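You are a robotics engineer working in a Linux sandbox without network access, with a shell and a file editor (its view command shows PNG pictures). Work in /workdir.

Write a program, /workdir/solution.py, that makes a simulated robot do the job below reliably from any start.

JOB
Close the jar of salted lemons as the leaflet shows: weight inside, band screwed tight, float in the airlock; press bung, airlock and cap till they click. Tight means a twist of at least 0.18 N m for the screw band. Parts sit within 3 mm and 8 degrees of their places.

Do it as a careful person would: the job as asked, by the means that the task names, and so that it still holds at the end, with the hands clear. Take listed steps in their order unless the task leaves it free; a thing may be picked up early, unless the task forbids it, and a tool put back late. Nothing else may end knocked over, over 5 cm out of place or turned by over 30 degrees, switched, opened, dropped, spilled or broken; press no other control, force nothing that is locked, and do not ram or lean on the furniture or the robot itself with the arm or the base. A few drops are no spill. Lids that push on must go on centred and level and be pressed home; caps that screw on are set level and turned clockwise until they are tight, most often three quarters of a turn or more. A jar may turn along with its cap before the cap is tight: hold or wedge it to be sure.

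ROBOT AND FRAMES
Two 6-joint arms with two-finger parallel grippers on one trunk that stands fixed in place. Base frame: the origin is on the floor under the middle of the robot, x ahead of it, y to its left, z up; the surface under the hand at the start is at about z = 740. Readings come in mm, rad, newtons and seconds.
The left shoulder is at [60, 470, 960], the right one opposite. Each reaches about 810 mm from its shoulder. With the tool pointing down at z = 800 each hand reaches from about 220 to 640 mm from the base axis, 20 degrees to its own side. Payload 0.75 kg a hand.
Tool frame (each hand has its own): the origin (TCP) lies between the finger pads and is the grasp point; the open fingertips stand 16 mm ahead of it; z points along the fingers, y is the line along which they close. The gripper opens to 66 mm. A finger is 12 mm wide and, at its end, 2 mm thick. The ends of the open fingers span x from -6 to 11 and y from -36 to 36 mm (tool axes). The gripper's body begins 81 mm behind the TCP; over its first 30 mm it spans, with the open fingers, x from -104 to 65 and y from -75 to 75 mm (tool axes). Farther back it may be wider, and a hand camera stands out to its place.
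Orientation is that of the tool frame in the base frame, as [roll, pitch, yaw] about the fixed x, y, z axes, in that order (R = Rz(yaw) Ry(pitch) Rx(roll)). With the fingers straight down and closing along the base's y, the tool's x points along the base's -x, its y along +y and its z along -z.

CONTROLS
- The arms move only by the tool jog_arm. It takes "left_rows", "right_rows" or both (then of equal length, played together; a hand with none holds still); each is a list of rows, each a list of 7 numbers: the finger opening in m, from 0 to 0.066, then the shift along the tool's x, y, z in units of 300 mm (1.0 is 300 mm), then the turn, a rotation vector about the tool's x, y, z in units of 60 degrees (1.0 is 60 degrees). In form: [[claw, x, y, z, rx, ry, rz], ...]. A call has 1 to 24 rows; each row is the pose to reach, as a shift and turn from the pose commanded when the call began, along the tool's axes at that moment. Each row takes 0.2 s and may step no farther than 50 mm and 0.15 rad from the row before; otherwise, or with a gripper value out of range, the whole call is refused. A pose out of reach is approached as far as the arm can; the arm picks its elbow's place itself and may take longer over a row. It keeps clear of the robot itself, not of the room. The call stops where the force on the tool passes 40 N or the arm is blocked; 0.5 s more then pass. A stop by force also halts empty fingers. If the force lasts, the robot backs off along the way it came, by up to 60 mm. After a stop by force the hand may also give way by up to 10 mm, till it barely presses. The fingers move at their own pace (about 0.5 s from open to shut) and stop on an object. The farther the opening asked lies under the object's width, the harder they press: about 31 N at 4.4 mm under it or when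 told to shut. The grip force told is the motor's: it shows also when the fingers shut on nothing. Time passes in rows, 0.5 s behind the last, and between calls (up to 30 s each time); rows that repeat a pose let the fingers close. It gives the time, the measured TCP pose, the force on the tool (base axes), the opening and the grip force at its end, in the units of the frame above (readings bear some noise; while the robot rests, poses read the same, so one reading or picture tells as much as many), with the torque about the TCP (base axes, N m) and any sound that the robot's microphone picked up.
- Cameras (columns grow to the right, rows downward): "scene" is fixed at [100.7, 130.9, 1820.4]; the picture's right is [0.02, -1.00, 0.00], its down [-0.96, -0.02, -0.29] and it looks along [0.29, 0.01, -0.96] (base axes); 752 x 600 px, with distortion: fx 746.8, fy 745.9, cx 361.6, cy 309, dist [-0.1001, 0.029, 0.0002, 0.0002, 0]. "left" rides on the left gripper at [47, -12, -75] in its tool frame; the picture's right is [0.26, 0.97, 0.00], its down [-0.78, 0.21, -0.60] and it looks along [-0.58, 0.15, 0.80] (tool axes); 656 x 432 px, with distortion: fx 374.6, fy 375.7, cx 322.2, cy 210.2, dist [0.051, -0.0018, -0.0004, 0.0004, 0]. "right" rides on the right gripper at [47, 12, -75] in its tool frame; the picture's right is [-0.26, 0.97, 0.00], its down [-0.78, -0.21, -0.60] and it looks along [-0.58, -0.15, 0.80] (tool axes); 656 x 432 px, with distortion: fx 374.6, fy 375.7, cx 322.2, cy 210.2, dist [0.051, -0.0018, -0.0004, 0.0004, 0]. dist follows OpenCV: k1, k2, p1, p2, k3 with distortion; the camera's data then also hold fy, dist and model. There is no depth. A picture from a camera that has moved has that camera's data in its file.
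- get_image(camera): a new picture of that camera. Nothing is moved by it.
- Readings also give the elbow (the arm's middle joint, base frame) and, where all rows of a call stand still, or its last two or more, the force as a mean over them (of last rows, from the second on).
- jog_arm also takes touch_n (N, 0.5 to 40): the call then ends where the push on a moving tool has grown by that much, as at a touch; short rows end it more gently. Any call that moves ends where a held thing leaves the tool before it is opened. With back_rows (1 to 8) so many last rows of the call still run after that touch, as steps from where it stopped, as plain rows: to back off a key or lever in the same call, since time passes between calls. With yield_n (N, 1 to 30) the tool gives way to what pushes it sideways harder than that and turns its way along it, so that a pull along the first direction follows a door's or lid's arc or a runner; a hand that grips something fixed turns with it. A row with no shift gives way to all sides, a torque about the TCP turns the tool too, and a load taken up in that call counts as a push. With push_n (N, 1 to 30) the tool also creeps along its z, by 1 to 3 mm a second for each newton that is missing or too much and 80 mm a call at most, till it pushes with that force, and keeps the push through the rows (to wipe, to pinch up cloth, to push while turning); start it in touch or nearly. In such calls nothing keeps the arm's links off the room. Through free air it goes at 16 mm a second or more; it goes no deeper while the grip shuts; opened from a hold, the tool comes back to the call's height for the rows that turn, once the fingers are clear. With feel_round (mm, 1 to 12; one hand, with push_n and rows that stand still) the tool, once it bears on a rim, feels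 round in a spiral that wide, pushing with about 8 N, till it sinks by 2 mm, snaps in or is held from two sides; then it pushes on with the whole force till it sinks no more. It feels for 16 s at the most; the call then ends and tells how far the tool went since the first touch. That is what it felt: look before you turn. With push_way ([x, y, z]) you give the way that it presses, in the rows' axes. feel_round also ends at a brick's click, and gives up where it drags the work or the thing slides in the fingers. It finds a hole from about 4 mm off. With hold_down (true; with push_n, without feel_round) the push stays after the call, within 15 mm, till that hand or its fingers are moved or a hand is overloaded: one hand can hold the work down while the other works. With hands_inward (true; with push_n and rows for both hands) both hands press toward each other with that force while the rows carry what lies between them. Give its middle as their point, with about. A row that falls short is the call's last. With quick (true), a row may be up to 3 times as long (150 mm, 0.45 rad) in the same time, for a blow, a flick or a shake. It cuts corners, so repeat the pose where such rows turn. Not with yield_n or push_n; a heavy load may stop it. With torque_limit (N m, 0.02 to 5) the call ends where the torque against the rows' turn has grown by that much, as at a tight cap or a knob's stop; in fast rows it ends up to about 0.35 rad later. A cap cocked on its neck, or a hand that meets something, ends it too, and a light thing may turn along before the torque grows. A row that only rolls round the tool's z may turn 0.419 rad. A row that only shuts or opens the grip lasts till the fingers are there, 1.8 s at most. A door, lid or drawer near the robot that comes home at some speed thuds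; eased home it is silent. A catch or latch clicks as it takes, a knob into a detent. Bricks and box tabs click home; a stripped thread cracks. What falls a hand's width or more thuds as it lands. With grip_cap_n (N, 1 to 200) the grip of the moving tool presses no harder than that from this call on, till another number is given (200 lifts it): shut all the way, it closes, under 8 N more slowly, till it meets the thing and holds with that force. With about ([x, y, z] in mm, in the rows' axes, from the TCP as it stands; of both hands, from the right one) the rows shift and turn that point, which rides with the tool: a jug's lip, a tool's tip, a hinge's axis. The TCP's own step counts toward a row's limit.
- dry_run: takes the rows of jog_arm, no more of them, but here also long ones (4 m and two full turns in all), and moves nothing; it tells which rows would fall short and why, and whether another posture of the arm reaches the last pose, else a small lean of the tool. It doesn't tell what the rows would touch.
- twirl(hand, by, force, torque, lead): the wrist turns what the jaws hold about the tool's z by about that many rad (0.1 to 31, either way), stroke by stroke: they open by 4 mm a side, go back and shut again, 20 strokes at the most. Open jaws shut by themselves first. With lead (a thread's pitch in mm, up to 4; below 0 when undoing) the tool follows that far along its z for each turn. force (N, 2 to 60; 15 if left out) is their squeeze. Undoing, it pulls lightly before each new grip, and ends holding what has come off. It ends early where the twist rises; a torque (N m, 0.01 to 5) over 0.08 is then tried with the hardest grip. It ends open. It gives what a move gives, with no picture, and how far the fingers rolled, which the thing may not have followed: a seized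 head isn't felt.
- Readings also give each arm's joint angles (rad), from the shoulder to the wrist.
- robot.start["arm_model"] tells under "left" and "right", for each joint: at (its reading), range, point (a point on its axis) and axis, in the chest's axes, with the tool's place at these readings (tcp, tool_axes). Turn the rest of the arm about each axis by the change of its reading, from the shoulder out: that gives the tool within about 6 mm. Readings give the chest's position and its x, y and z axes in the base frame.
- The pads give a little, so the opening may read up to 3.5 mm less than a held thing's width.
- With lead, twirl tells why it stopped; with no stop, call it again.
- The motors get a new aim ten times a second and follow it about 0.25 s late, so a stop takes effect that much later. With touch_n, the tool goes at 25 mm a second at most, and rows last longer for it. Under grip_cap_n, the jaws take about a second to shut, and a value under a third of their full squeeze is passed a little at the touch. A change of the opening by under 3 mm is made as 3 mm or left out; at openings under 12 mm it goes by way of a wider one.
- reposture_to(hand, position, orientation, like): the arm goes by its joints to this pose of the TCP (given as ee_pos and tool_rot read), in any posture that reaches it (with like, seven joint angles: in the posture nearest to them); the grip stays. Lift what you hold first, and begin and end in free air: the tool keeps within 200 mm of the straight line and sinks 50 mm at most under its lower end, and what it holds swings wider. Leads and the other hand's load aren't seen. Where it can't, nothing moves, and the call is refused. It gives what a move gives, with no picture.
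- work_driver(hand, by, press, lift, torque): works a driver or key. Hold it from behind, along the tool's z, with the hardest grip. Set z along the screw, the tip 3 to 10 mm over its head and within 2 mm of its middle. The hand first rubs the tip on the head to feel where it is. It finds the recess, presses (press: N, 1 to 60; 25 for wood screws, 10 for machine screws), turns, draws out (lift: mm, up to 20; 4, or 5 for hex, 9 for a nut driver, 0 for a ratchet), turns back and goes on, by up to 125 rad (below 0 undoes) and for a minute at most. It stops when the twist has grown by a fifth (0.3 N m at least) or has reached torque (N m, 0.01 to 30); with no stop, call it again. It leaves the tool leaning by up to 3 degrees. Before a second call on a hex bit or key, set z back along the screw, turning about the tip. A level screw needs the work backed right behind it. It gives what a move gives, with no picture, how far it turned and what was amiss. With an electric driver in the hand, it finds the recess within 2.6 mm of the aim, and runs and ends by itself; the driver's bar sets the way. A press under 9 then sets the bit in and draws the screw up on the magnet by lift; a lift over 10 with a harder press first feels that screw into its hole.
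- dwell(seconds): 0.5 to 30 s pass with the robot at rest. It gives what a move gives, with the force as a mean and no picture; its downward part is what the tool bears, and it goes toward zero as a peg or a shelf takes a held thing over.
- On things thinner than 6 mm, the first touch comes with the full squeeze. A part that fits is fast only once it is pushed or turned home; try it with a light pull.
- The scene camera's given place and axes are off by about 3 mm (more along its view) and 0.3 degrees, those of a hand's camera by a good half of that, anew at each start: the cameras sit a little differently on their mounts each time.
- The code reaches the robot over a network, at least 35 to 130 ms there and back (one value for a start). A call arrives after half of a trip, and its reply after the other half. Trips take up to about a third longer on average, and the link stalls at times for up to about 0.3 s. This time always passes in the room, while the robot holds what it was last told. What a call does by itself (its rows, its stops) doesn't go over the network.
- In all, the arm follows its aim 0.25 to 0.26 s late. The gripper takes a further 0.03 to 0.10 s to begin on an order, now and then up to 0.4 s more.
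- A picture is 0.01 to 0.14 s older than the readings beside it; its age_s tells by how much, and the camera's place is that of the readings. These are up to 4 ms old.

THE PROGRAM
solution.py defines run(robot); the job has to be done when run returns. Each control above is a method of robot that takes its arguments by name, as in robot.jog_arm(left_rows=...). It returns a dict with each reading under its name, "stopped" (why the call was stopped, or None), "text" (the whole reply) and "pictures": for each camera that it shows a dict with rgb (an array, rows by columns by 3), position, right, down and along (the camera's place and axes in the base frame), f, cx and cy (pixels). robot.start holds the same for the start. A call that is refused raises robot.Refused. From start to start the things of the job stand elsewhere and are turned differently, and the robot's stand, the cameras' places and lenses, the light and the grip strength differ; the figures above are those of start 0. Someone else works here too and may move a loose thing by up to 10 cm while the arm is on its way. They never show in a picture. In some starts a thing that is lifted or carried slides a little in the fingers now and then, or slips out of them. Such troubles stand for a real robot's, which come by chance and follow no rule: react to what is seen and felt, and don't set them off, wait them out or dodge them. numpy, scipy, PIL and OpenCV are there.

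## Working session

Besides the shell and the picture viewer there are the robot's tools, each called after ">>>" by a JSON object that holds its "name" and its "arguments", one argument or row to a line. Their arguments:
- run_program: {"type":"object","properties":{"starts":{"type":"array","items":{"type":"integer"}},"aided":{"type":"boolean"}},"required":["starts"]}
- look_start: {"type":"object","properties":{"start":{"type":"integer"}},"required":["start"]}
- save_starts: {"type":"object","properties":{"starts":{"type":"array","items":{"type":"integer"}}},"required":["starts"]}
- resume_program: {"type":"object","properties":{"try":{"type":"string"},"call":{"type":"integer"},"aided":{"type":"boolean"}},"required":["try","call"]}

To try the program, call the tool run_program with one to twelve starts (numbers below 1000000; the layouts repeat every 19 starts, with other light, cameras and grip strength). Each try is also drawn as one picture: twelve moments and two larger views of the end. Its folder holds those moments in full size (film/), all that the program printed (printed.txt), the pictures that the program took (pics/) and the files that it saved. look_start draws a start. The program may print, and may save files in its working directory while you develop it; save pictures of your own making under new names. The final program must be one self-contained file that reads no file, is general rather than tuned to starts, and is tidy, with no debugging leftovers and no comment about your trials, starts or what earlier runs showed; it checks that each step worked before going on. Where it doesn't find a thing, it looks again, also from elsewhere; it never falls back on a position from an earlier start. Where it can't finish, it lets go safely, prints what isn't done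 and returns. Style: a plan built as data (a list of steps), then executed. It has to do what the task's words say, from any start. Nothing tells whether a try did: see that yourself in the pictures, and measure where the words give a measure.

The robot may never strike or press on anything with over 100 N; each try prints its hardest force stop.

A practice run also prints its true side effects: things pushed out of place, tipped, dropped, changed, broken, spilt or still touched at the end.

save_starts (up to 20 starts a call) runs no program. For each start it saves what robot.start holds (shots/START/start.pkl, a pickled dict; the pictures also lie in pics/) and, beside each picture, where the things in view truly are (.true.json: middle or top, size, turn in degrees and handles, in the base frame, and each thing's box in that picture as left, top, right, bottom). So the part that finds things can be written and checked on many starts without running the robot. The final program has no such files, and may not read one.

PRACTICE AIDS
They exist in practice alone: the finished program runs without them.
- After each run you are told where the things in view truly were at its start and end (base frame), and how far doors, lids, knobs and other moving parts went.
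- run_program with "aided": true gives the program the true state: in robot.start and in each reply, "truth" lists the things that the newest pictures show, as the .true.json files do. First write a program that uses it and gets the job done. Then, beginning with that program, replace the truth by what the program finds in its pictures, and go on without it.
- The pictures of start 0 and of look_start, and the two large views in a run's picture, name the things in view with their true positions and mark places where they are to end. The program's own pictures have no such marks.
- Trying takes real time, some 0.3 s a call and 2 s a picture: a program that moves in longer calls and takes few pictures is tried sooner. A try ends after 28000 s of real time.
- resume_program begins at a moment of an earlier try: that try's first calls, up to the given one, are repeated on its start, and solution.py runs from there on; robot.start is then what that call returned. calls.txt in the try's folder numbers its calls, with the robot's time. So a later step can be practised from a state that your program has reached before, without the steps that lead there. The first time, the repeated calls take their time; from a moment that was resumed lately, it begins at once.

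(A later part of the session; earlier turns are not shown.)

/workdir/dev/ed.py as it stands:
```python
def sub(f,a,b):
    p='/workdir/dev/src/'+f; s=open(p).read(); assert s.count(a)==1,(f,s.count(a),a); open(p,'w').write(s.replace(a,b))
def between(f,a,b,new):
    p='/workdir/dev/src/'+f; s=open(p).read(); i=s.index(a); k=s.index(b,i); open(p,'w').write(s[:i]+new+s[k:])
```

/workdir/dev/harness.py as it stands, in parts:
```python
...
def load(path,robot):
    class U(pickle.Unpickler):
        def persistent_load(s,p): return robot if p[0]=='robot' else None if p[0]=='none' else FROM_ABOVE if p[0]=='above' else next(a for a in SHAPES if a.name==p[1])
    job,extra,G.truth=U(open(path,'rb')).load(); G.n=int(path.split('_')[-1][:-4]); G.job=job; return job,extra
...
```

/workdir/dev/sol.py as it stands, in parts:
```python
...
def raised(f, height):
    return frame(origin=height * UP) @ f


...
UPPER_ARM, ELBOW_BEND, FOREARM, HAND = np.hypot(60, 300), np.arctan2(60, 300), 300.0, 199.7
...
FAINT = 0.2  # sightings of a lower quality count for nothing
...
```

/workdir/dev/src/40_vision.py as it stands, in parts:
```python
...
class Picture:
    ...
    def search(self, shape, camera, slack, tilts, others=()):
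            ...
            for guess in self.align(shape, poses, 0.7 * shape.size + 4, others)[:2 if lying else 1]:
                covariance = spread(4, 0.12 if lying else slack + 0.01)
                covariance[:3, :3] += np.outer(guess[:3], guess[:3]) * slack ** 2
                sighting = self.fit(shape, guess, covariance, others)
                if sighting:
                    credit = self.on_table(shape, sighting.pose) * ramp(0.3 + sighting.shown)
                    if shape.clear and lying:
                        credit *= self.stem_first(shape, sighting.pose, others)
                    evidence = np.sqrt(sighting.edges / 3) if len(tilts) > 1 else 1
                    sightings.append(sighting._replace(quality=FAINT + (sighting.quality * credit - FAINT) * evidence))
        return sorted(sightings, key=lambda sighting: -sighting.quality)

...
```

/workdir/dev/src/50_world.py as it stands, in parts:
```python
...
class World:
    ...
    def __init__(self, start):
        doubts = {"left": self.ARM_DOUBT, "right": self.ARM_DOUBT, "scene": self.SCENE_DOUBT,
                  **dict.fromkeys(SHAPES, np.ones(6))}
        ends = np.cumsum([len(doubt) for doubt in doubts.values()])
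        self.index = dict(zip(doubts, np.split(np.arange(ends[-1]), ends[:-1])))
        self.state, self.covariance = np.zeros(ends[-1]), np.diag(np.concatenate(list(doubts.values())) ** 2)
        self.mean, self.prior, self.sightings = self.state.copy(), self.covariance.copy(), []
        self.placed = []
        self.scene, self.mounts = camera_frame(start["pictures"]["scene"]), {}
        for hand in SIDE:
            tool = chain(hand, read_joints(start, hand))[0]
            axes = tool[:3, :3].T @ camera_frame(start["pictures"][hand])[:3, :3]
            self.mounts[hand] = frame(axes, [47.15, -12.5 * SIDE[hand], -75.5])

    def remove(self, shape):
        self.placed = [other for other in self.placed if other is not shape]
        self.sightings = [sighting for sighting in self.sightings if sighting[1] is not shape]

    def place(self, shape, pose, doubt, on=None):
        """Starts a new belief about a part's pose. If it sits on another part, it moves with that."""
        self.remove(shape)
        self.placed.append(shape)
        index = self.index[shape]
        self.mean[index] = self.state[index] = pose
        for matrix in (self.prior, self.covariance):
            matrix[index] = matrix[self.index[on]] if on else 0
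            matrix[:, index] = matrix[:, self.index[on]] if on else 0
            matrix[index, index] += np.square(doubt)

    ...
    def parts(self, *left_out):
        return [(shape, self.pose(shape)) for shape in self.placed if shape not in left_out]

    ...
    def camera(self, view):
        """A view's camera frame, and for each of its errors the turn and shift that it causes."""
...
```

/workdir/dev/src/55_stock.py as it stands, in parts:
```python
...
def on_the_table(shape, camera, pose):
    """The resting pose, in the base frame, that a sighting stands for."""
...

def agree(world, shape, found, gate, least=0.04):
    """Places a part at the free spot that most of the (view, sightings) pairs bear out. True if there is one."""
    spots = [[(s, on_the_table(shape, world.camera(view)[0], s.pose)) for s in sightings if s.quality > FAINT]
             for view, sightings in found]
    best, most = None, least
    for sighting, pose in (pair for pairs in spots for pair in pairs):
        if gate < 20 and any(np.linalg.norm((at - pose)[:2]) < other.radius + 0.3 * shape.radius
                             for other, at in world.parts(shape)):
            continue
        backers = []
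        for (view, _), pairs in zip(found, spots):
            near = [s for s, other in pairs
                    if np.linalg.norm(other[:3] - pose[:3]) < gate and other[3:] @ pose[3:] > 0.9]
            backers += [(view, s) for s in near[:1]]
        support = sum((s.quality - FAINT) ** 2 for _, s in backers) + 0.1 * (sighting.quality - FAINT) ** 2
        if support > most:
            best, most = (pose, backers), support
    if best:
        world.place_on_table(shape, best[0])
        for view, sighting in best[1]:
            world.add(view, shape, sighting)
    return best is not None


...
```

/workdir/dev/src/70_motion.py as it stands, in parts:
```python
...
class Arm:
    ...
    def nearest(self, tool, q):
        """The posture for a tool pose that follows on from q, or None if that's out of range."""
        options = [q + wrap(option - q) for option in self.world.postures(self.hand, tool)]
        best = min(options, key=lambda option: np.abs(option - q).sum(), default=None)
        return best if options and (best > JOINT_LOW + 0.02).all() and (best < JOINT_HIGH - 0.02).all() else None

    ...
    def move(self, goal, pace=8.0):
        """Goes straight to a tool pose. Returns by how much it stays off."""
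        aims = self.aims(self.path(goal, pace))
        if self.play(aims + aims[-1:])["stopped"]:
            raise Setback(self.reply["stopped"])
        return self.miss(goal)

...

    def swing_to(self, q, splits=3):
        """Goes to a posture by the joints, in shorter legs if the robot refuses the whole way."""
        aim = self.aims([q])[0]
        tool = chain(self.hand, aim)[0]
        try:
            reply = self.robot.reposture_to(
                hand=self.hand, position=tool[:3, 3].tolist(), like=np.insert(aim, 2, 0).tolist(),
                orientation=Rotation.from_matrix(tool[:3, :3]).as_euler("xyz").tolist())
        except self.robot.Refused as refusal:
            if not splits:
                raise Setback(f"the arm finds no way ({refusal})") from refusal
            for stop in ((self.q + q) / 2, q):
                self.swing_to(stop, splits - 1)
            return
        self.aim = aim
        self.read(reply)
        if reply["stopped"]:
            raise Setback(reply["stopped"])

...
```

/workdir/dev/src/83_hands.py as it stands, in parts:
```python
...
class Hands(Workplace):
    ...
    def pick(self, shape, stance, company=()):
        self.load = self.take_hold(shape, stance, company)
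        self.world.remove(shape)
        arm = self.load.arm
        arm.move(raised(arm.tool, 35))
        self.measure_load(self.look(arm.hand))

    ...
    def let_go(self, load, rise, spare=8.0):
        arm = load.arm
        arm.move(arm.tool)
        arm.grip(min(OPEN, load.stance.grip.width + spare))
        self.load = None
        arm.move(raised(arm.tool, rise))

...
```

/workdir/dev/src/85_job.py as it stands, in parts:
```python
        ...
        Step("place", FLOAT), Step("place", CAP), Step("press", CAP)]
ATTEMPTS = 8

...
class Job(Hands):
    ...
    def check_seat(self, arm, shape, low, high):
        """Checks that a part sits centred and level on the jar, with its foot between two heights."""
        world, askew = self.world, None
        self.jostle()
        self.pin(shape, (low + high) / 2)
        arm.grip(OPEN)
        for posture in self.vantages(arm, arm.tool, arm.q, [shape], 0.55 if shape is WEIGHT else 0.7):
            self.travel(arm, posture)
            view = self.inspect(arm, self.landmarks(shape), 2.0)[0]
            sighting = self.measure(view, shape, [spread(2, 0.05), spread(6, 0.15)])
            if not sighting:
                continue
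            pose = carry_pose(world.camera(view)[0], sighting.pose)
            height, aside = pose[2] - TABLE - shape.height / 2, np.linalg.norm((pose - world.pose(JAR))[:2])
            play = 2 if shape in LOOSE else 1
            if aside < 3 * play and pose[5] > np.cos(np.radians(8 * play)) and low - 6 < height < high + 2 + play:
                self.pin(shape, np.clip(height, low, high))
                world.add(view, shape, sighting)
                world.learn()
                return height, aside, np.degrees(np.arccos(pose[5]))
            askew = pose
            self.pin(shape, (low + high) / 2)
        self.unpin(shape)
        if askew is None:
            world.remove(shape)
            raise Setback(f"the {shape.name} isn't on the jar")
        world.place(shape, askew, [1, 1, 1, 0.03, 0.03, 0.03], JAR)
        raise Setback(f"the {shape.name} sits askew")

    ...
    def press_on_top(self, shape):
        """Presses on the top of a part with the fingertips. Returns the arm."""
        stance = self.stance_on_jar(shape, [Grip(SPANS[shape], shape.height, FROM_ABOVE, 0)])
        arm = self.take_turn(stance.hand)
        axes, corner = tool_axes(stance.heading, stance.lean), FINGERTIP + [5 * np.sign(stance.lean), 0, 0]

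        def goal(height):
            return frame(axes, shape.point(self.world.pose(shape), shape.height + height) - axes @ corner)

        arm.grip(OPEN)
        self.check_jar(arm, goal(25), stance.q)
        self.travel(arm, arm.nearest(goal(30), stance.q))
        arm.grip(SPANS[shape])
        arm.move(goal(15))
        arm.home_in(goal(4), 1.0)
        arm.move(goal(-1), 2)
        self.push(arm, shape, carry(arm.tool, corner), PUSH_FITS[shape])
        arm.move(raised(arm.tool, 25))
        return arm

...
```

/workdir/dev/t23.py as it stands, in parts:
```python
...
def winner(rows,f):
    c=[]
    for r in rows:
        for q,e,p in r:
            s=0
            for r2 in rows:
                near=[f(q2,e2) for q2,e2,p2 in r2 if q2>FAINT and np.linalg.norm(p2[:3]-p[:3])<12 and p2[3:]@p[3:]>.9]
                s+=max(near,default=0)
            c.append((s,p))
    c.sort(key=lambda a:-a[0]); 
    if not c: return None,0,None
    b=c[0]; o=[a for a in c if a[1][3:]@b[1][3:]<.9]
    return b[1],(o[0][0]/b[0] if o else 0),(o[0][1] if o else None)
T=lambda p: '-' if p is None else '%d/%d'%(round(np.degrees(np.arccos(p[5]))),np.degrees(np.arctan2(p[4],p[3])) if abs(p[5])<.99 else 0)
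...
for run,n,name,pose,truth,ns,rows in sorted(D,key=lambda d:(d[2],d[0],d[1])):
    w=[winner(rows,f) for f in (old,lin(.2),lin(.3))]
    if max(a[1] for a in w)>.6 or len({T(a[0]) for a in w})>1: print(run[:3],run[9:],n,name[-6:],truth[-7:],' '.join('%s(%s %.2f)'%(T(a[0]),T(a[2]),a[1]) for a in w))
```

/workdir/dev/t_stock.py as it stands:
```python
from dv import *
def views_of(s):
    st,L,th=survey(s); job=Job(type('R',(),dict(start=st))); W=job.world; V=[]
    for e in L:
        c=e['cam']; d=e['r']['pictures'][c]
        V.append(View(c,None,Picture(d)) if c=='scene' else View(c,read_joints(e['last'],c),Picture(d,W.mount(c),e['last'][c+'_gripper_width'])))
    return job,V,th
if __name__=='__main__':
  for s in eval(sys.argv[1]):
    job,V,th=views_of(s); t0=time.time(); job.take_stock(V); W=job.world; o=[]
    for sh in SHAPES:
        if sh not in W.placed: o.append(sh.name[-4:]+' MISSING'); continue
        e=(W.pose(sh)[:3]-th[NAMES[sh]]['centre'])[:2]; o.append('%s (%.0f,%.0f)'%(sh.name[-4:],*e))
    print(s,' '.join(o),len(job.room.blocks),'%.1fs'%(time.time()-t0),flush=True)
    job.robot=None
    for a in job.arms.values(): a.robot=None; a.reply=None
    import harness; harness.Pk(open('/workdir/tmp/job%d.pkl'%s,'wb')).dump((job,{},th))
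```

```bash
cd /workdir/dev; sed -i 's|o\[0\]\[0\]/b\[0\] if o|o[0][0]/(b[0]+1e-9) if o|' t23.py; python t23.py | tail -n +28; python - <<'E'
from sol import *; import pickle
D=pickle.load(open('/workdir/tmp/seeks0.pkl','rb'))+pickle.load(open('/workdir/tmp/seeks1.pkl','rb'))
for run,n,name,pose,truth,ns,rows in D:
    if name=='weight' or (name=='lid' and run.startswith('053')):
        best=lambda r,t: max([(FAINT+(q-FAINT)/np.sqrt(e/3),e) for q,e,p in r if abs(np.degrees(np.arccos(p[5]))-t)<8],default=(0,0))
        print(run[:3],run[9:],n,name,truth[-7:],' || '.join(' '.join('%d:%.2f*%.1f'%(t,*best(r,t)) for t in (0,90,135,180)) for r in rows))
E
```

```text
052 82 47 weight  751.0] 0/0(180/0 0.88) 0/0(180/0 0.67) 0/0(180/0 0.76)
053 80 49 weight  751.0] 0/0(180/0 0.68) 0/0(180/0 0.62) 0/0(180/0 0.64)
053 81 57 weight  753.0] 133/13(180/0 0.31) 133/13(90/14 0.64) 133/13(180/0 0.32)
053 83 47 weight  751.0] 0/0(180/0 0.62) 0/0(180/0 0.60) 0/0(180/0 0.61)
053 85 55 weight  751.0] 0/0(180/0 0.71) 0/0(180/0 0.64) 0/0(180/0 0.67)
067 1065 51 weight  751.0] 180/0(0/0 0.99) 0/0(180/0 0.76) 0/0(180/0 0.88)
067 1065 69 weight  751.0] 180/0(0/0 0.81) 0/0(180/0 0.85) 180/0(0/0 0.98)
067 1065 87 weight  751.0] 180/0(0/0 0.83) 0/0(180/0 0.83) 0/0(180/0 0.99)
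067 1065 105 weight  751.0] 180/0(0/0 0.85) 0/0(180/0 0.83) 0/0(180/0 0.98)
067 1065 122 weight  751.0] 180/0(0/0 0.79) 0/0(180/0 0.85) 180/0(0/0 0.97)
067 1065 140 weight  751.0] 180/0(0/0 0.82) 0/0(180/0 0.84) 0/0(180/0 1.00)
052 80 54 weight  751.0] 0:0.57*3.4 90:0.36*3.3 135:0.52*2.0 180:0.56*2.0 || 0:0.62*3.4 90:0.29*3.4 135:0.35*2.0 180:0.46*2.0
052 82 47 weight  751.0] 0:0.49*4.3 90:0.51*3.1 135:0.57*2.0 180:0.57*2.0 || 0:0.49*3.2 90:0.21*4.4 135:0.37*2.2 180:0.59*1.9
053 81 57 weight  753.0] 0:0.20*3.4 90:0.35*3.4 135:0.56*2.0 180:0.42*2.0 || 0:0.15*3.4 90:0.34*3.3 135:0.37*3.3 180:0.28*2.0
053 84 60 weight  751.0] 0:0.49*2.8 90:0.26*2.8 135:0.49*1.8 180:0.41*1.1 || 0:0.55*3.2 90:0.30*2.9 135:0.47*1.8 180:0.56*1.7
066 1024 39 weight  751.0] 0:0.54*3.4 90:0.36*3.6 135:0.47*2.0 180:0.49*2.0 || 0:0.56*3.4 90:0.32*3.5 135:0.48*2.0 180:0.52*2.0
067 1084 38 weight  751.0] 0:0.51*4.3 90:0.52*3.1 135:0.59*2.0 180:0.58*2.0 || 0:0.58*4.3 90:0.52*3.2 135:0.63*2.0 180:0.62*2.0
052 79 55 weight  751.0] 0:0.60*3.3 90:0.16*3.6 135:0.47*1.9 180:0.54*2.0 || 0:0.63*3.4 90:0.37*3.5 135:0.42*2.0 180:0.52*1.9
052 81 63 weight  753.0] 0:0.06*3.4 90:0.29*4.4 135:0.51*3.3 180:0.16*2.0 || 0:0.13*3.4 90:0.41*3.4 135:0.49*2.0 180:0.34*2.0
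052 81 82 weight  753.0] 0:0.06*3.5 90:0.27*4.3 135:0.49*3.3 180:0.16*2.0 || 0:0.14*3.4 90:0.39*3.4 135:0.46*2.0 180:0.30*2.0
052 81 101 weight  753.0] 0:0.06*3.5 90:0.27*4.4 135:0.50*3.3 180:0.20*2.0 || 0:0.15*3.4 90:0.40*3.4 135:0.54*2.0 180:0.36*2.0
052 81 141 weight  753.0] 0:0.00*0.0 90:0.00*0.0 135:0.00*0.0 180:0.00*0.0 || 0:0.00*0.0 90:0.19*4.0 135:0.00*0.0 180:0.00*0.0
052 81 163 weight  753.0] 0:0.00*0.0 90:0.00*0.0 135:0.00*0.0 180:0.00*0.0 || 0:0.01*3.3 90:0.20*4.0 135:0.00*0.0 180:0.00*0.0
052 81 183 weight  753.0] 0:0.00*0.0 90:0.00*0.0 135:0.00*0.0 180:0.00*0.0 || 0:0.00*0.0 90:0.20*3.9 135:0.00*0.0 180:0.00*0.0
052 81 204 weight  753.0] 0:0.00*0.0 90:0.00*0.0 135:0.00*0.0 180:0.00*0.0 || 0:0.00*0.0 90:0.20*3.9 135:0.00*0.0 180:0.00*0.0
053 80 49 weight  751.0] 0:0.54*3.5 90:0.34*3.6 135:0.43*2.0 180:0.58*2.0 || 0:0.55*3.5 90:0.18*4.5 135:0.56*2.0 180:0.58*1.9
053 80 133 lid  750.0] 0:0.78*3.9 90:0.00*0.0 135:0.32*3.4 180:0.54*2.9 || 0:0.83*3.7 90:0.00*0.0 135:0.38*3.2 180:0.62*3.4
053 83 47 weight  751.0] 0:0.52*3.4 90:0.25*3.6 135:0.51*2.0 180:0.53*2.0 || 0:0.55*3.4 90:0.34*3.6 135:0.52*2.0 180:0.56*2.0
053 83 123 lid  758.0] 0:0.46*3.7 90:0.00*0.0 135:0.47*2.7 180:0.25*3.3 || 0:0.45*3.6 90:0.00*0.0 135:0.45*3.2 180:0.41*3.4
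053 83 138 lid  758.0] 0:0.47*3.7 90:0.00*0.0 135:0.54*2.7 180:0.24*3.3 || 0:0.48*3.6 90:0.00*0.0 135:0.46*3.1 180:0.37*3.3
053 85 55 weight  751.0] 0:0.50*3.4 90:0.27*3.5 135:0.49*2.0 180:0.56*2.0 || 0:0.55*3.4 90:0.34*3.6 135:0.52*2.0 180:0.57*2.0
053 85 128 lid  750.0] 0:0.77*3.8 90:0.00*0.0 135:0.52*3.4 180:0.54*3.3 || 0:0.77*3.8 90:0.00*0.0 135:0.52*3.4 180:0.56*3.3
054 89 38 weight  751.0] 0:0.61*3.4 90:0.40*3.5 135:0.50*2.0 180:0.56*2.0 || 0:0.57*3.4 90:0.36*3.3 135:0.57*2.0 180:0.63*2.0
067 1065 51 weight  751.0] 0:0.45*3.5 90:0.32*3.6 135:0.47*2.0 180:0.53*2.0 || 0:0.48*3.5 90:0.19*3.6 135:0.55*2.0 180:0.57*2.0
067 1065 69 weight  751.0] 0:0.44*3.5 90:0.33*3.5 135:0.48*2.0 180:0.56*2.0 || 0:0.48*3.4 90:0.17*3.5 135:0.53*2.0 180:0.59*2.0
067 1065 87 weight  751.0] 0:0.44*3.5 90:0.33*3.6 135:0.48*2.0 180:0.56*2.0 || 0:0.48*3.5 90:0.21*3.5 135:0.54*2.0 180:0.60*2.0
067 1065 105 weight  751.0] 0:0.44*3.5 90:0.34*3.5 135:0.48*2.0 180:0.56*2.0 || 0:0.49*3.5 90:0.24*3.5 135:0.55*2.0 180:0.60*2.0
067 1065 122 weight  751.0] 0:0.44*3.5 90:0.35*3.4 135:0.49*2.0 180:0.56*2.0 || 0:0.47*3.5 90:0.22*3.6 135:0.55*2.0 180:0.60*2.0
067 1065 140 weight  751.0] 0:0.45*3.5 90:0.37*3.3 135:0.49*2.0 180:0.56*2.0 || 0:0.47*3.5 90:0.22*3.6 135:0.55*2.0 180:0.60*2.0
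067 1065 247 weight  760.0] 0:0.04*4.3 90:0.52*3.3 135:0.07*1.6 180:0.03*2.0 || 0:0.14*4.1 90:0.19*3.1 135:0.19*0.9 180:0.12*2.0
```

```bash
cd /workdir/dev; sed -i 's|for f in (old,lin(.2),lin(.3))|for f in (old,lambda q,e:(q-FAINT)**2*e/3)|; s|max(a\[1\] for a in w)>.6|max(a[1] for a in w)>.75|' t23.py; python t23.py
```

```text
052 80 1436 cap  756.0] 0/0(90/166 0.94) 90/166(0/0 0.96)
052 82 602 cap  759.0] 0/0(180/0 0.77) 180/0(0/0 0.92)
052 82 648 cap  746.0] 0/0(180/0 0.61) 0/0(180/0 0.88)
053 83 813 cap  746.0] 0/0(180/0 0.63) 0/0(180/0 0.90)
054 86 499 cap  746.0] 0/0(180/0 0.59) 0/0(180/0 0.84)
054 94 631 cap  759.0] 90/-95(90/83 0.90) 90/-95(90/83 0.91)
066 1024 490 cap  746.0] 0/0(180/0 0.57) 0/0(180/0 0.81)
053 80 494 float  756.0] 0/0(180/0 0.56) 0/0(180/0 0.78)
053 81 557 float  749.0] 90/-112(90/66 0.82) 90/-112(90/66 0.82)
064 56 441 float  756.0] 0/0(180/0 0.65) 0/0(180/0 0.88)
053 83 123 lid  758.0] 0/0(139/-75 0.81) 0/0(139/-75 0.65)
053 83 138 lid  758.0] 0/0(139/-76 0.93) 0/0(139/-76 0.73)
052 82 47 weight  751.0] 0/0(180/0 0.88) 0/0(180/0 0.45)
067 1065 51 weight  751.0] 180/0(0/0 0.99) 0/0(180/0 0.58)
067 1065 69 weight  751.0] 180/0(0/0 0.81) 0/0(180/0 0.71)
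067 1065 87 weight  751.0] 180/0(0/0 0.83) 0/0(180/0 0.69)
067 1065 105 weight  751.0] 180/0(0/0 0.85) 0/0(180/0 0.68)
067 1065 122 weight  751.0] 180/0(0/0 0.79) 0/0(180/0 0.73)
067 1065 140 weight  751.0] 180/0(0/0 0.82) 0/0(180/0 0.70)
```

```bash
cd /workdir/dev; python - <<'E'
from ed import *
sub('40_vision.py','''                    evidence = np.sqrt(sighting.edges / 3) if len(tilts) > 1 else 1
''','''                    # Among several ways of resting, the usual one and those that explain more edges count for more.
                    evidence = (sighting.edges / 3) ** 0.75 * (1 + 0.1 * (tilt == tilts[0])) if len(tilts) > 1 else 1
''')
sub('50_world.py','''        self.placed = []
''','''        self.placed, self.refuted = [], []
''')
sub('50_world.py','''    def place(self, shape, pose, doubt, on=None):''','''    def refute(self, shape):
        """Notes that a part isn't as it was believed to be."""
        self.refuted.append((shape, self.pose(shape).copy()))
        self.remove(shape)

    def place(self, shape, pose, doubt, on=None):''')
between('55_stock.py','''def agree(''','''    if best:''','''def agree(world, shape, found, gate, least=0.04):
    """Places a part at the free spot that most of the (view, sightings) pairs bear out. True if there is one."""
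    def alike(a, b):
        return np.linalg.norm(a[:3] - b[:3]) < gate and a[3:] @ b[3:] > 0.9

    spots = [[(s, on_the_table(shape, world.camera(view)[0], s.pose)) for s in sightings if s.quality > FAINT]
             for view, sightings in found]
    best, most = None, 0.0
    for sighting, pose in (pair for pairs in spots for pair in pairs):
        if gate < 20 and any(np.linalg.norm((at - pose)[:2]) < other.radius + 0.3 * shape.radius
                             for other, at in world.parts(shape)):
            continue
        backers = []
        for (view, _), pairs in zip(found, spots):
            backers += [(view, s) for s, other in pairs if alike(other, pose)][:1]
        support = sum((s.quality - FAINT) ** 2 for _, s in backers) + 0.1 * (sighting.quality - FAINT) ** 2
        rank = support * 0.7 ** sum(part is shape and alike(at, pose) for part, at in world.refuted)
        if support > least and rank > most:
            best, most = (pose, backers), rank
''')
sub('83_hands.py','''        if not sighting:
            world.remove(shape)
''','''        if not sighting:
            world.refute(shape)
''')
sub('70_motion.py','''    def swing_to(self, q, splits=3):''','''    def rise(self, height):
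        """Goes straight up by this much, or by as much of it as is within reach."""
        goals = [raised(self.tool, share * height) for share in np.linspace(1, 0, 7)]
        for goal in goals:
            q = self.nearest(goal, self.q)
            if q is not None and q[2] > ELBOW_BEND + 0.1:
                self.move(goal)
                return

    def swing_to(self, q, splits=3):''')
sub('70_motion.py','''        goals = [raised(self.tool, share * height) for share in np.linspace(1, 0, 7)]
        for goal in goals:
''','''        for share in np.linspace(1, 0, 7):
            goal = raised(self.tool, share * height)
''')
sub('83_hands.py','arm.move(raised(arm.tool, 35))','arm.rise(35)')
sub('83_hands.py','arm.move(raised(arm.tool, rise))','arm.rise(rise)')
sub('85_job.py','arm.move(raised(arm.tool, 25))','arm.rise(25)')
sub('85_job.py','ATTEMPTS = 8','ATTEMPTS = 12')
E
python build.py; python t_stock.py 2>&1 | tail -22 | cut -c1-160; cat slips.py
```

```text
Traceback (most recent call last):
  File "/workdir/dev/t_stock.py", line 9, in <module>
    for s in eval(sys.argv[1]):
                  ~~~~~~~~^^^
IndexError: list index out of range
"""dev: lets parts fall at random moments"""
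from harness import *
import harness
def slippery(robot,p=0.5,only=None):
    rng=np.random.default_rng(int(robot.start['pictures']['scene']['rgb'].sum())%100000)
    todo={s:int(rng.integers(0,5)) for s in SHAPES[1:] if (rng.random()<p if only is None else s in only)}
    def tick(arm):
        job=G.job
        if job and job.load and job.load.arm is arm and job.load.shape in todo and not getattr(G,'busy',0):
            sh=job.load.shape; todo[sh]-=1
            if todo[sh]<0:
                del todo[sh]; G.busy=1; w=arm.width
                arm.grip(min(66,w+7)); arm.grip(0.0); G.busy=0
                log('!! DROP:',sh.name[-6:],'z%d'%(arm.tool[2,3]-TABLE))
    wrap_(Arm,'swing_to',lambda r,arm,*a: tick(arm)); wrap_(Arm,'move',lambda r,arm,*a: tick(arm))
    traced(robot)
```

```bash
cd /workdir && ls dev dev/src && wc -l dev/src/*.py && cat dev/build.py dev/wrapper.py dev/sum.sh
```

```text
dev:
__pycache__
ba.py
build.py
data.py
droptest.py
dv.py
ed.py
harness.py
kin.py
mv.py
old
pop.sh
poptest.py
pulltest.py
resume.sh
sheet.py
slips.py
sol.py
src
sum.sh
t10.py
t11.py
t12.py
t13.py
t14.py
t15.py
t16.py
t17.py
t18.py
t19.py
t2.py
t20.py
t21.py
t22.py
t23.py
t3.py
t4.py
t5.py
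t6.py
t7.py
t8.py
t9.py
t_search.py
t_stock.py
tr.sh
vis.py
wrapper.py

dev/src:
00_head.py
10_geom.py
20_arm.py
30_parts.py
40_vision.py
50_world.py
55_stock.py
60_room.py
70_motion.py
75_grasp.py
80_work.py
83_hands.py
85_job.py
   27 dev/src/00_head.py
   78 dev/src/10_geom.py
   77 dev/src/20_arm.py
  132 dev/src/30_parts.py
  251 dev/src/40_vision.py
  145 dev/src/50_world.py
   55 dev/src/55_stock.py
   84 dev/src/60_room.py
  197 dev/src/70_motion.py
   69 dev/src/75_grasp.py
  226 dev/src/80_work.py
  143 dev/src/83_hands.py
  408 dev/src/85_job.py
 1892 total
import glob,sys
src=''.join(open(f).read() for f in sorted(glob.glob('/workdir/dev/src/[0-9]*.py'))).rstrip()+'\n'
open('/workdir/dev/sol.py','w').write(src)
if 'final' in sys.argv: open('/workdir/solution.py','w').write(src)
import sys; sys.path.insert(0,'/workdir/dev')
from harness import traced
def run(robot): traced(robot)
#!/bin/bash
# compact summary: sum.sh RUNPREFIX
for d in /workdir/runs/$1*; do python - $d <<'P'
import sys,re
d=sys.argv[1]; o=[]
for l in open(d+'/trace.txt'):
    m=re.search(r' put (\w+) ?\w*? (l|r)(?:eft|ight) c([\d.]+).*lean (-?\d+)',l)
    if m: o.append('\n  %s %s%s'%(m[1],m[2],m[4])); ins=1
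    elif 'STEP' in l: ins=0
    elif 'lower short' in l and ins: o.append('L%d'%round(float(l.split()[-1])))
    elif ' press ' in l and 'dz' in l: (o.pop() if re.fullmatch(r'p\d+',o[-1]) else 0); o.append('p'+l.split()[2])
    elif 'heard' in l: o.append(re.search(r'heard: ([\w, ]+)',l)[1].replace(' ',''))
    elif ' twist ' in l: w=l.split(); o.append('T%s/%s'%(w[2][:3],w[6][1:])+('(%s,yaw%s)'%(w[4],w[9]) if float(w[4])>8.5 else ''))
    elif 'SEAT' in l: w=re.search(r'height (\S+) aside (\S+) tilt (\S+)',l); o.append('S%s/%s/%s'%w.groups())
    elif 'SET-DOWN done' in l: o.append('RELAY')
    elif 'SEEK' in l: o.append('SEEK')
    elif 'DROP' in l: o.append('DROP'+l.split()[-1])
    elif '!!' in l: o.append('!'+l.split()[0]+l.split(':')[-1].strip()[:30]+'!')
    elif 'passed its limit' in l: o.append('FORCE'+l.split()[0])
print(d.split('/')[-1],' '.join(o).replace('\n ','|'))
P
done
```

```bash
cd /workdir/dev && python build.py && time python t_stock.py "range(19,38)" 2>&1 | tail -40
```

```text
19 jar (5,1) bung (3,3) cap (6,0) band (7,1) loat (8,1) ight (4,2) lid (8,2)  cup (2,2) 5 14.3s
20 jar (1,1) bung (1,0) cap (-0,0) band (-1,0) loat (0,-0) ight (1,0) lid (-0,0)  cup (0,1) 4 13.0s
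21 jar (0,-0) bung (1,-0) cap (0,-1) band (-0,-1) loat (1,-1) ight (1,-0) lid (1,-1)  cup (0,-1) 4 14.0s
22 jar (4,1) bung (2,0) cap (4,-2) band (4,-0) loat (3,0) ight (2,1) lid (4,-0)  cup (2,-0) 5 13.0s
23 jar (-4,2) bung (-5,4) cap (0,3) band (-1,2) loat (-3,3) ight (-1,3) lid (-1,1)  cup (-6,3) 5 13.0s
24 jar (2,-2) bung (2,-1) cap (3,-2) band (2,-2) loat (2,-2) ight (3,-2) lid (3,-2)  cup (2,-2) 5 12.6s
25 jar (1,1) bung (1,1) cap (1,0) band (1,0) loat (0,0) ight (1,0) lid (1,1)  cup (1,-0) 5 13.5s
26 jar (-1,2) bung (-1,2) cap (0,2) band (1,1) loat (-1,2) ight (-0,2) lid (-0,2)  cup (-1,2) 4 13.2s
27 jar (2,3) bung (1,2) cap (2,4) band (2,3) loat (3,3) ight (2,3) lid (3,3)  cup (1,3) 5 13.3s
28 jar (-1,-1) bung (1,-2) cap (1,-2) band (-0,-1) loat (-0,-2) ight (0,-2) lid (-1,-2)  cup (1,-1) 5 12.6s
29 jar (1,-5) bung (1,-4) cap (-3,-6) band (-1,-4) loat (-1,-7) ight (1,-3) lid (-2,-5)  cup (1,-3) 5 12.6s
30 jar (5,0) bung (4,1) cap (4,1) band (5,2) loat (4,0) ight (4,1) lid (5,1)  cup (4,1) 5 12.6s
31 jar (-1,-3) bung (-1,-3) cap (-1,-3) band (-2,-3) loat (-1,-3) ight (-0,-2) lid (-2,-4)  cup (-1,-3) 5 11.9s
32 jar (2,-2) bung (1,-1) cap (2,-1) band (2,-2) loat (2,-2) ight (1,-1) lid (2,-2)  cup (2,-1) 5 12.5s
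33 jar (1,0) bung (0,-0) cap (1,-1) band (1,0) loat (2,0) ight (1,0) lid (2,-0)  cup (-0,0) 5 13.6s
34 jar (2,-1) bung (2,-1) cap (2,-1) band (2,-2) loat (2,-1) ight (2,-2) lid (2,-2)  cup (2,-2) 5 13.3s
35 jar (-4,2) bung (-4,2) cap (-3,1) band (-3,1) loat (-4,2) ight (-4,1) lid (-4,2)  cup (-4,2) 5 13.7s
36 jar (5,3) bung (4,3) cap (5,3) band (4,3) loat (4,3) ight (5,3) lid (5,3)  cup (4,3) 5 13.2s
37 jar (-2,0) bung (-2,0) cap (-3,-0) band (-2,0) loat (-2,-1) ight (-1,0) lid (-2,0)  cup (-3,0) 5 13.1s
real	4m15.676s
user	4m13.762s
sys	0m0.812s
```

>>> {"name": "run_program", "arguments": {
  "starts": [1100,1101,1102,1103,1104,1105],
  "aided": true
}}

```text
start 1100: the program ran to its end; ended at 624 s after 526 calls; force stops 0; side effects: none; picture: runs/068_start1100/film.png
truly, at the start (base frame, mm): lemon jar middle [512.0, 62.0, 807.0], turned -80.0 degrees; brown weight middle [394.0, -59.0, 751.0], turned -107.0 degrees; white jar lid middle [371.0, -193.0, 750.0], turned 98.0 degrees; orange float middle [467.0, 173.0, 756.0], turned 134.0 degrees; screw band middle [394.0, 86.0, 749.0], turned 80.0 degrees; red bung middle [415.0, 254.0, 750.0], turned 134.0 degrees; airlock cup middle [346.0, 173.0, 756.0], turned -174.0 degrees; green airlock cap middle [472.0, -165.0, 746.0], turned -56.0 degrees; airlock drainer middle [530.0, 280.0, 754.0], turned -90.0 degrees; leaflet middle [684.0, 50.0, 873.0], turned -91.0 degrees
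truly, at the end (base frame, mm): lemon jar middle [507.0, 65.0, 807.0], turned -89.0 degrees; white jar lid middle [507.0, 65.0, 879.0], turned -18.0 degrees; screw band middle [507.0, 65.0, 872.0], turned 132.0 degrees; red bung middle [507.0, 65.0, 890.0], turned 81.0 degrees; airlock cup middle [507.0, 65.0, 915.0], turned -134.0 degrees; green airlock cap middle [507.0, 65.0, 943.0], turned -16.0 degrees; green pizza box lid flap middle [330.0, -695.0, 741.0], turned to 0.0 degrees (shut 90.0, open 0.0); airlock drainer middle [530.0, 280.0, 754.0], turned -90.0 degrees
truly, parts that move: green pizza box lid flap turns from 90 (shut) to 0 (open) degrees: 0 at the start, 0 to 0 on the way, 0 at the end

start 1101: the program ran to its end; ended at 625 s after 528 calls; force stops 0; side effects: none; picture: runs/068_start1101/film.png
truly, at the start (base frame, mm): lemon jar middle [460.0, -46.0, 807.0], turned 83.0 degrees; brown weight middle [602.0, 253.0, 751.0], turned -51.0 degrees; white jar lid middle [390.0, -185.0, 750.0], turned -15.0 degrees; orange float middle [558.0, -301.0, 756.0], turned 119.0 degrees; screw band middle [321.0, -35.0, 749.0], turned 165.0 degrees; red bung middle [432.0, 116.0, 750.0], turned 98.0 degrees; airlock cup middle [336.0, 187.0, 756.0], turned -65.0 degrees; green airlock cap middle [460.0, -279.0, 746.0], turned -5.0 degrees; airlock drainer middle [480.0, 180.0, 754.0], turned -90.0 degrees; leaflet middle [634.0, -11.0, 873.0], turned -90.0 degrees; salt mill middle [690.0, 270.0, 830.0], turned -90.0 degrees
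truly, at the end (base frame, mm): lemon jar middle [459.0, -49.0, 807.0], turned 77.0 degrees; brown weight middle [460.0, -49.0, 855.0], turned -50.0 degrees; white jar lid middle [459.0, -49.0, 879.0], turned 1.0 degrees; orange float middle [457.0, -50.0, 926.0], turned 117.0 degrees; screw band middle [459.0, -49.0, 872.0], turned 91.0 degrees; red bung middle [459.0, -49.0, 889.0], turned 36.0 degrees; airlock cup middle [459.0, -49.0, 915.0], turned 133.0 degrees; green airlock cap middle [459.0, -49.0, 943.0], turned -5.0 degrees; airlock drainer middle [480.0, 180.0, 754.0], turned -90.0 degrees
#71 place the lid: the lid isn't where it was

start 1102: the program ran to its end; ended at 603 s after 496 calls; force stops 0; side effects: none; picture: runs/068_start1102/film.png
truly, at the start (base frame, mm): lemon jar middle [362.0, 116.0, 807.0], turned 114.0 degrees; brown weight middle [334.0, 221.0, 751.0], turned -61.0 degrees; white jar lid middle [593.0, -178.0, 750.0], turned -172.0 degrees; orange float middle [489.0, -132.0, 756.0], turned -92.0 degrees; screw band middle [405.0, -97.0, 749.0], turned -28.0 degrees; red bung middle [519.0, 441.0, 750.0], turned -35.0 degrees; airlock cup middle [471.0, 447.0, 756.0], turned 145.0 degrees; green airlock cap middle [318.0, -52.0, 746.0], turned -94.0 degrees; airlock drainer middle [480.0, 330.0, 754.0], turned -90.0 degrees; leaflet middle [632.0, 134.0, 873.0], turned -91.0 degrees
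truly, at the end (base frame, mm): lemon jar middle [360.0, 116.0, 807.0], turned 107.0 degrees; white jar lid middle [360.0, 115.0, 879.0], turned -129.0 degrees; orange float middle [359.0, 115.0, 926.0], turned -13.0 degrees; screw band middle [360.0, 116.0, 872.0], turned -117.0 degrees; red bung middle [360.0, 115.0, 889.0], turned -86.0 degrees; airlock cup middle [360.0, 115.0, 915.0], turned -139.0 degrees; green airlock cap middle [360.0, 115.0, 943.0], turned -84.0 degrees; green pizza box lid flap middle [280.0, -645.0, 741.0], turned to 0.0 degrees (shut 90.0, open 0.0); airlock drainer middle [480.0, 330.0, 754.0], turned -90.0 degrees; green pizza box lid middle [280.0, -742.0, 741.0], turned to 0.0 degrees (shut 90.0, open 0.0); green pizza box right lid wing middle [372.0, -739.0, 741.0], turned to 0.0 degrees (shut 90.0, open 0.0)
truly, parts that move: green pizza box lid flap turns from 90 (shut) to 0 (open) degrees: 0 at the start, 0 to 0 on the way, 0 at the end; green pizza box lid turns from 90 (shut) to 0 (open) degrees: 0 at the start, 0 to 0 on the way, 0 at the end; green pizza box right lid wing turns from 90 (shut) to 0 (open) degrees: 0 at the start, 0 to 0 on the way, 0 at the end

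start 1103: the program ran to its end; ended at 742 s after 587 calls; force stops 0; side effects: none; picture: runs/068_start1103/film.png
truly, at the start (base frame, mm): lemon jar middle [552.0, 23.0, 807.0], turned -30.0 degrees; brown weight middle [491.0, 318.0, 751.0], turned -96.0 degrees; white jar lid middle [399.0, -183.0, 750.0], turned -96.0 degrees; orange float middle [489.0, -74.0, 756.0], turned -160.0 degrees; screw band middle [589.0, -180.0, 749.0], turned -173.0 degrees; red bung middle [431.0, 157.0, 750.0], turned -156.0 degrees; airlock cup middle [507.0, 175.0, 756.0], turned -124.0 degrees; green airlock cap middle [656.0, -305.0, 746.0], turned -111.0 degrees; airlock drainer middle [551.0, 208.0, 754.0], turned -86.0 degrees
truly, at the end (base frame, mm): lemon jar middle [547.0, 24.0, 807.0], turned -39.0 degrees; white jar lid middle [547.0, 23.0, 879.0], turned 175.0 degrees; screw band middle [547.0, 24.0, 872.0], turned -11.0 degrees; airlock cup middle [547.0, 23.0, 915.0], turned 122.0 degrees; green airlock cap middle [547.0, 23.0, 943.0], turned -112.0 degrees; green pizza box lid flap middle [380.0, -745.0, 741.0], turned to 0.0 degrees (shut 90.0, open 0.0)
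truly, parts that move: green pizza box lid flap turns from 90 (shut) to 0 (open) degrees: 0 at the start, 0 to 0 on the way, 0 at the end

start 1104: the program ran to its end; ended at 665 s after 557 calls; force stops 0; side effects: none; picture: runs/068_start1104/film.png
truly, at the start (base frame, mm): lemon jar middle [421.0, 216.0, 807.0], turned -27.0 degrees; brown weight middle [457.0, -101.0, 751.0], turned -26.0 degrees; white jar lid middle [473.0, 4.0, 750.0], turned 45.0 degrees; orange float middle [520.0, -64.0, 756.0], turned 57.0 degrees; screw band middle [385.0, -306.0, 749.0], turned 113.0 degrees; red bung middle [509.0, 330.0, 750.0], turned -126.0 degrees; airlock cup middle [501.0, 89.0, 756.0], turned -96.0 degrees; green airlock cap middle [519.0, -287.0, 746.0], turned -125.0 degrees; airlock drainer middle [530.0, 230.0, 754.0], turned -90.0 degrees; leaflet middle [678.0, -7.0, 873.0], turned -90.0 degrees; salt mill middle [740.0, 320.0, 830.0], turned -90.0 degrees
truly, at the end (base frame, mm): lemon jar middle [421.0, 216.0, 807.0], turned -31.0 degrees; brown weight middle [421.0, 217.0, 855.0], turned -139.0 degrees; white jar lid middle [421.0, 216.0, 879.0], turned -114.0 degrees; orange float middle [422.0, 218.0, 926.0], turned -22.0 degrees; screw band middle [421.0, 216.0, 872.0], turned -112.0 degrees; red bung middle [421.0, 216.0, 890.0], turned 156.0 degrees; airlock cup middle [421.0, 216.0, 915.0], turned 59.0 degrees; green airlock cap middle [421.0, 216.0, 943.0], turned -75.0 degrees; green pizza box lid flap middle [330.0, -745.0, 741.0], turned to 0.0 degrees (shut 90.0, open 0.0); airlock drainer middle [530.0, 230.0, 754.0], turned -90.0 degrees
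truly, parts that move: green pizza box lid flap turns from 90 (shut) to 0 (open) degrees: 0 at the start, 0 to 0 on the way, 0 at the end
#276 place the bung: the bung isn't where it was

start 1105: the program ran to its end; ended at 574 s after 472 calls; force stops 0; side effects: none; picture: runs/068_start1105/film.png
truly, at the start (base frame, mm): lemon jar middle [368.0, 1.0, 807.0], turned 124.0 degrees; brown weight middle [421.0, 395.0, 751.0], turned 25.0 degrees; white jar lid middle [484.0, 59.0, 750.0], turned 43.0 degrees; orange float middle [344.0, 103.0, 756.0], turned -117.0 degrees; screw band middle [600.0, -219.0, 749.0], turned 96.0 degrees; red bung middle [351.0, 321.0, 750.0], turned -52.0 degrees; airlock cup middle [334.0, 207.0, 756.0], turned 1.0 degrees; green airlock cap middle [297.0, -128.0, 746.0], turned 76.0 degrees; airlock drainer middle [480.0, 280.0, 754.0], turned -90.0 degrees; leaflet middle [651.0, 68.0, 873.0], turned -91.0 degrees
truly, at the end (base frame, mm): lemon jar middle [368.0, 3.0, 807.0], turned 121.0 degrees; white jar lid middle [368.0, 3.0, 879.0], turned 121.0 degrees; orange float middle [366.0, 5.0, 926.0], turned -138.0 degrees; screw band middle [368.0, 3.0, 872.0], turned -159.0 degrees; red bung middle [368.0, 3.0, 890.0], turned -70.0 degrees; airlock cup middle [368.0, 3.0, 915.0], turned 168.0 degrees; green airlock cap middle [368.0, 3.0, 943.0], turned 96.0 degrees; airlock drainer middle [480.0, 280.0, 754.0], turned -90.0 degrees; green pizza box lid flap middle [280.0, -695.0, 741.0], turned to 0.0 degrees (shut 90.0, open 0.0)
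truly, parts that move: green pizza box lid flap turns from 90 (shut) to 0 (open) degrees: 0 at the start, 0 to 0 on the way, 0 at the end
```

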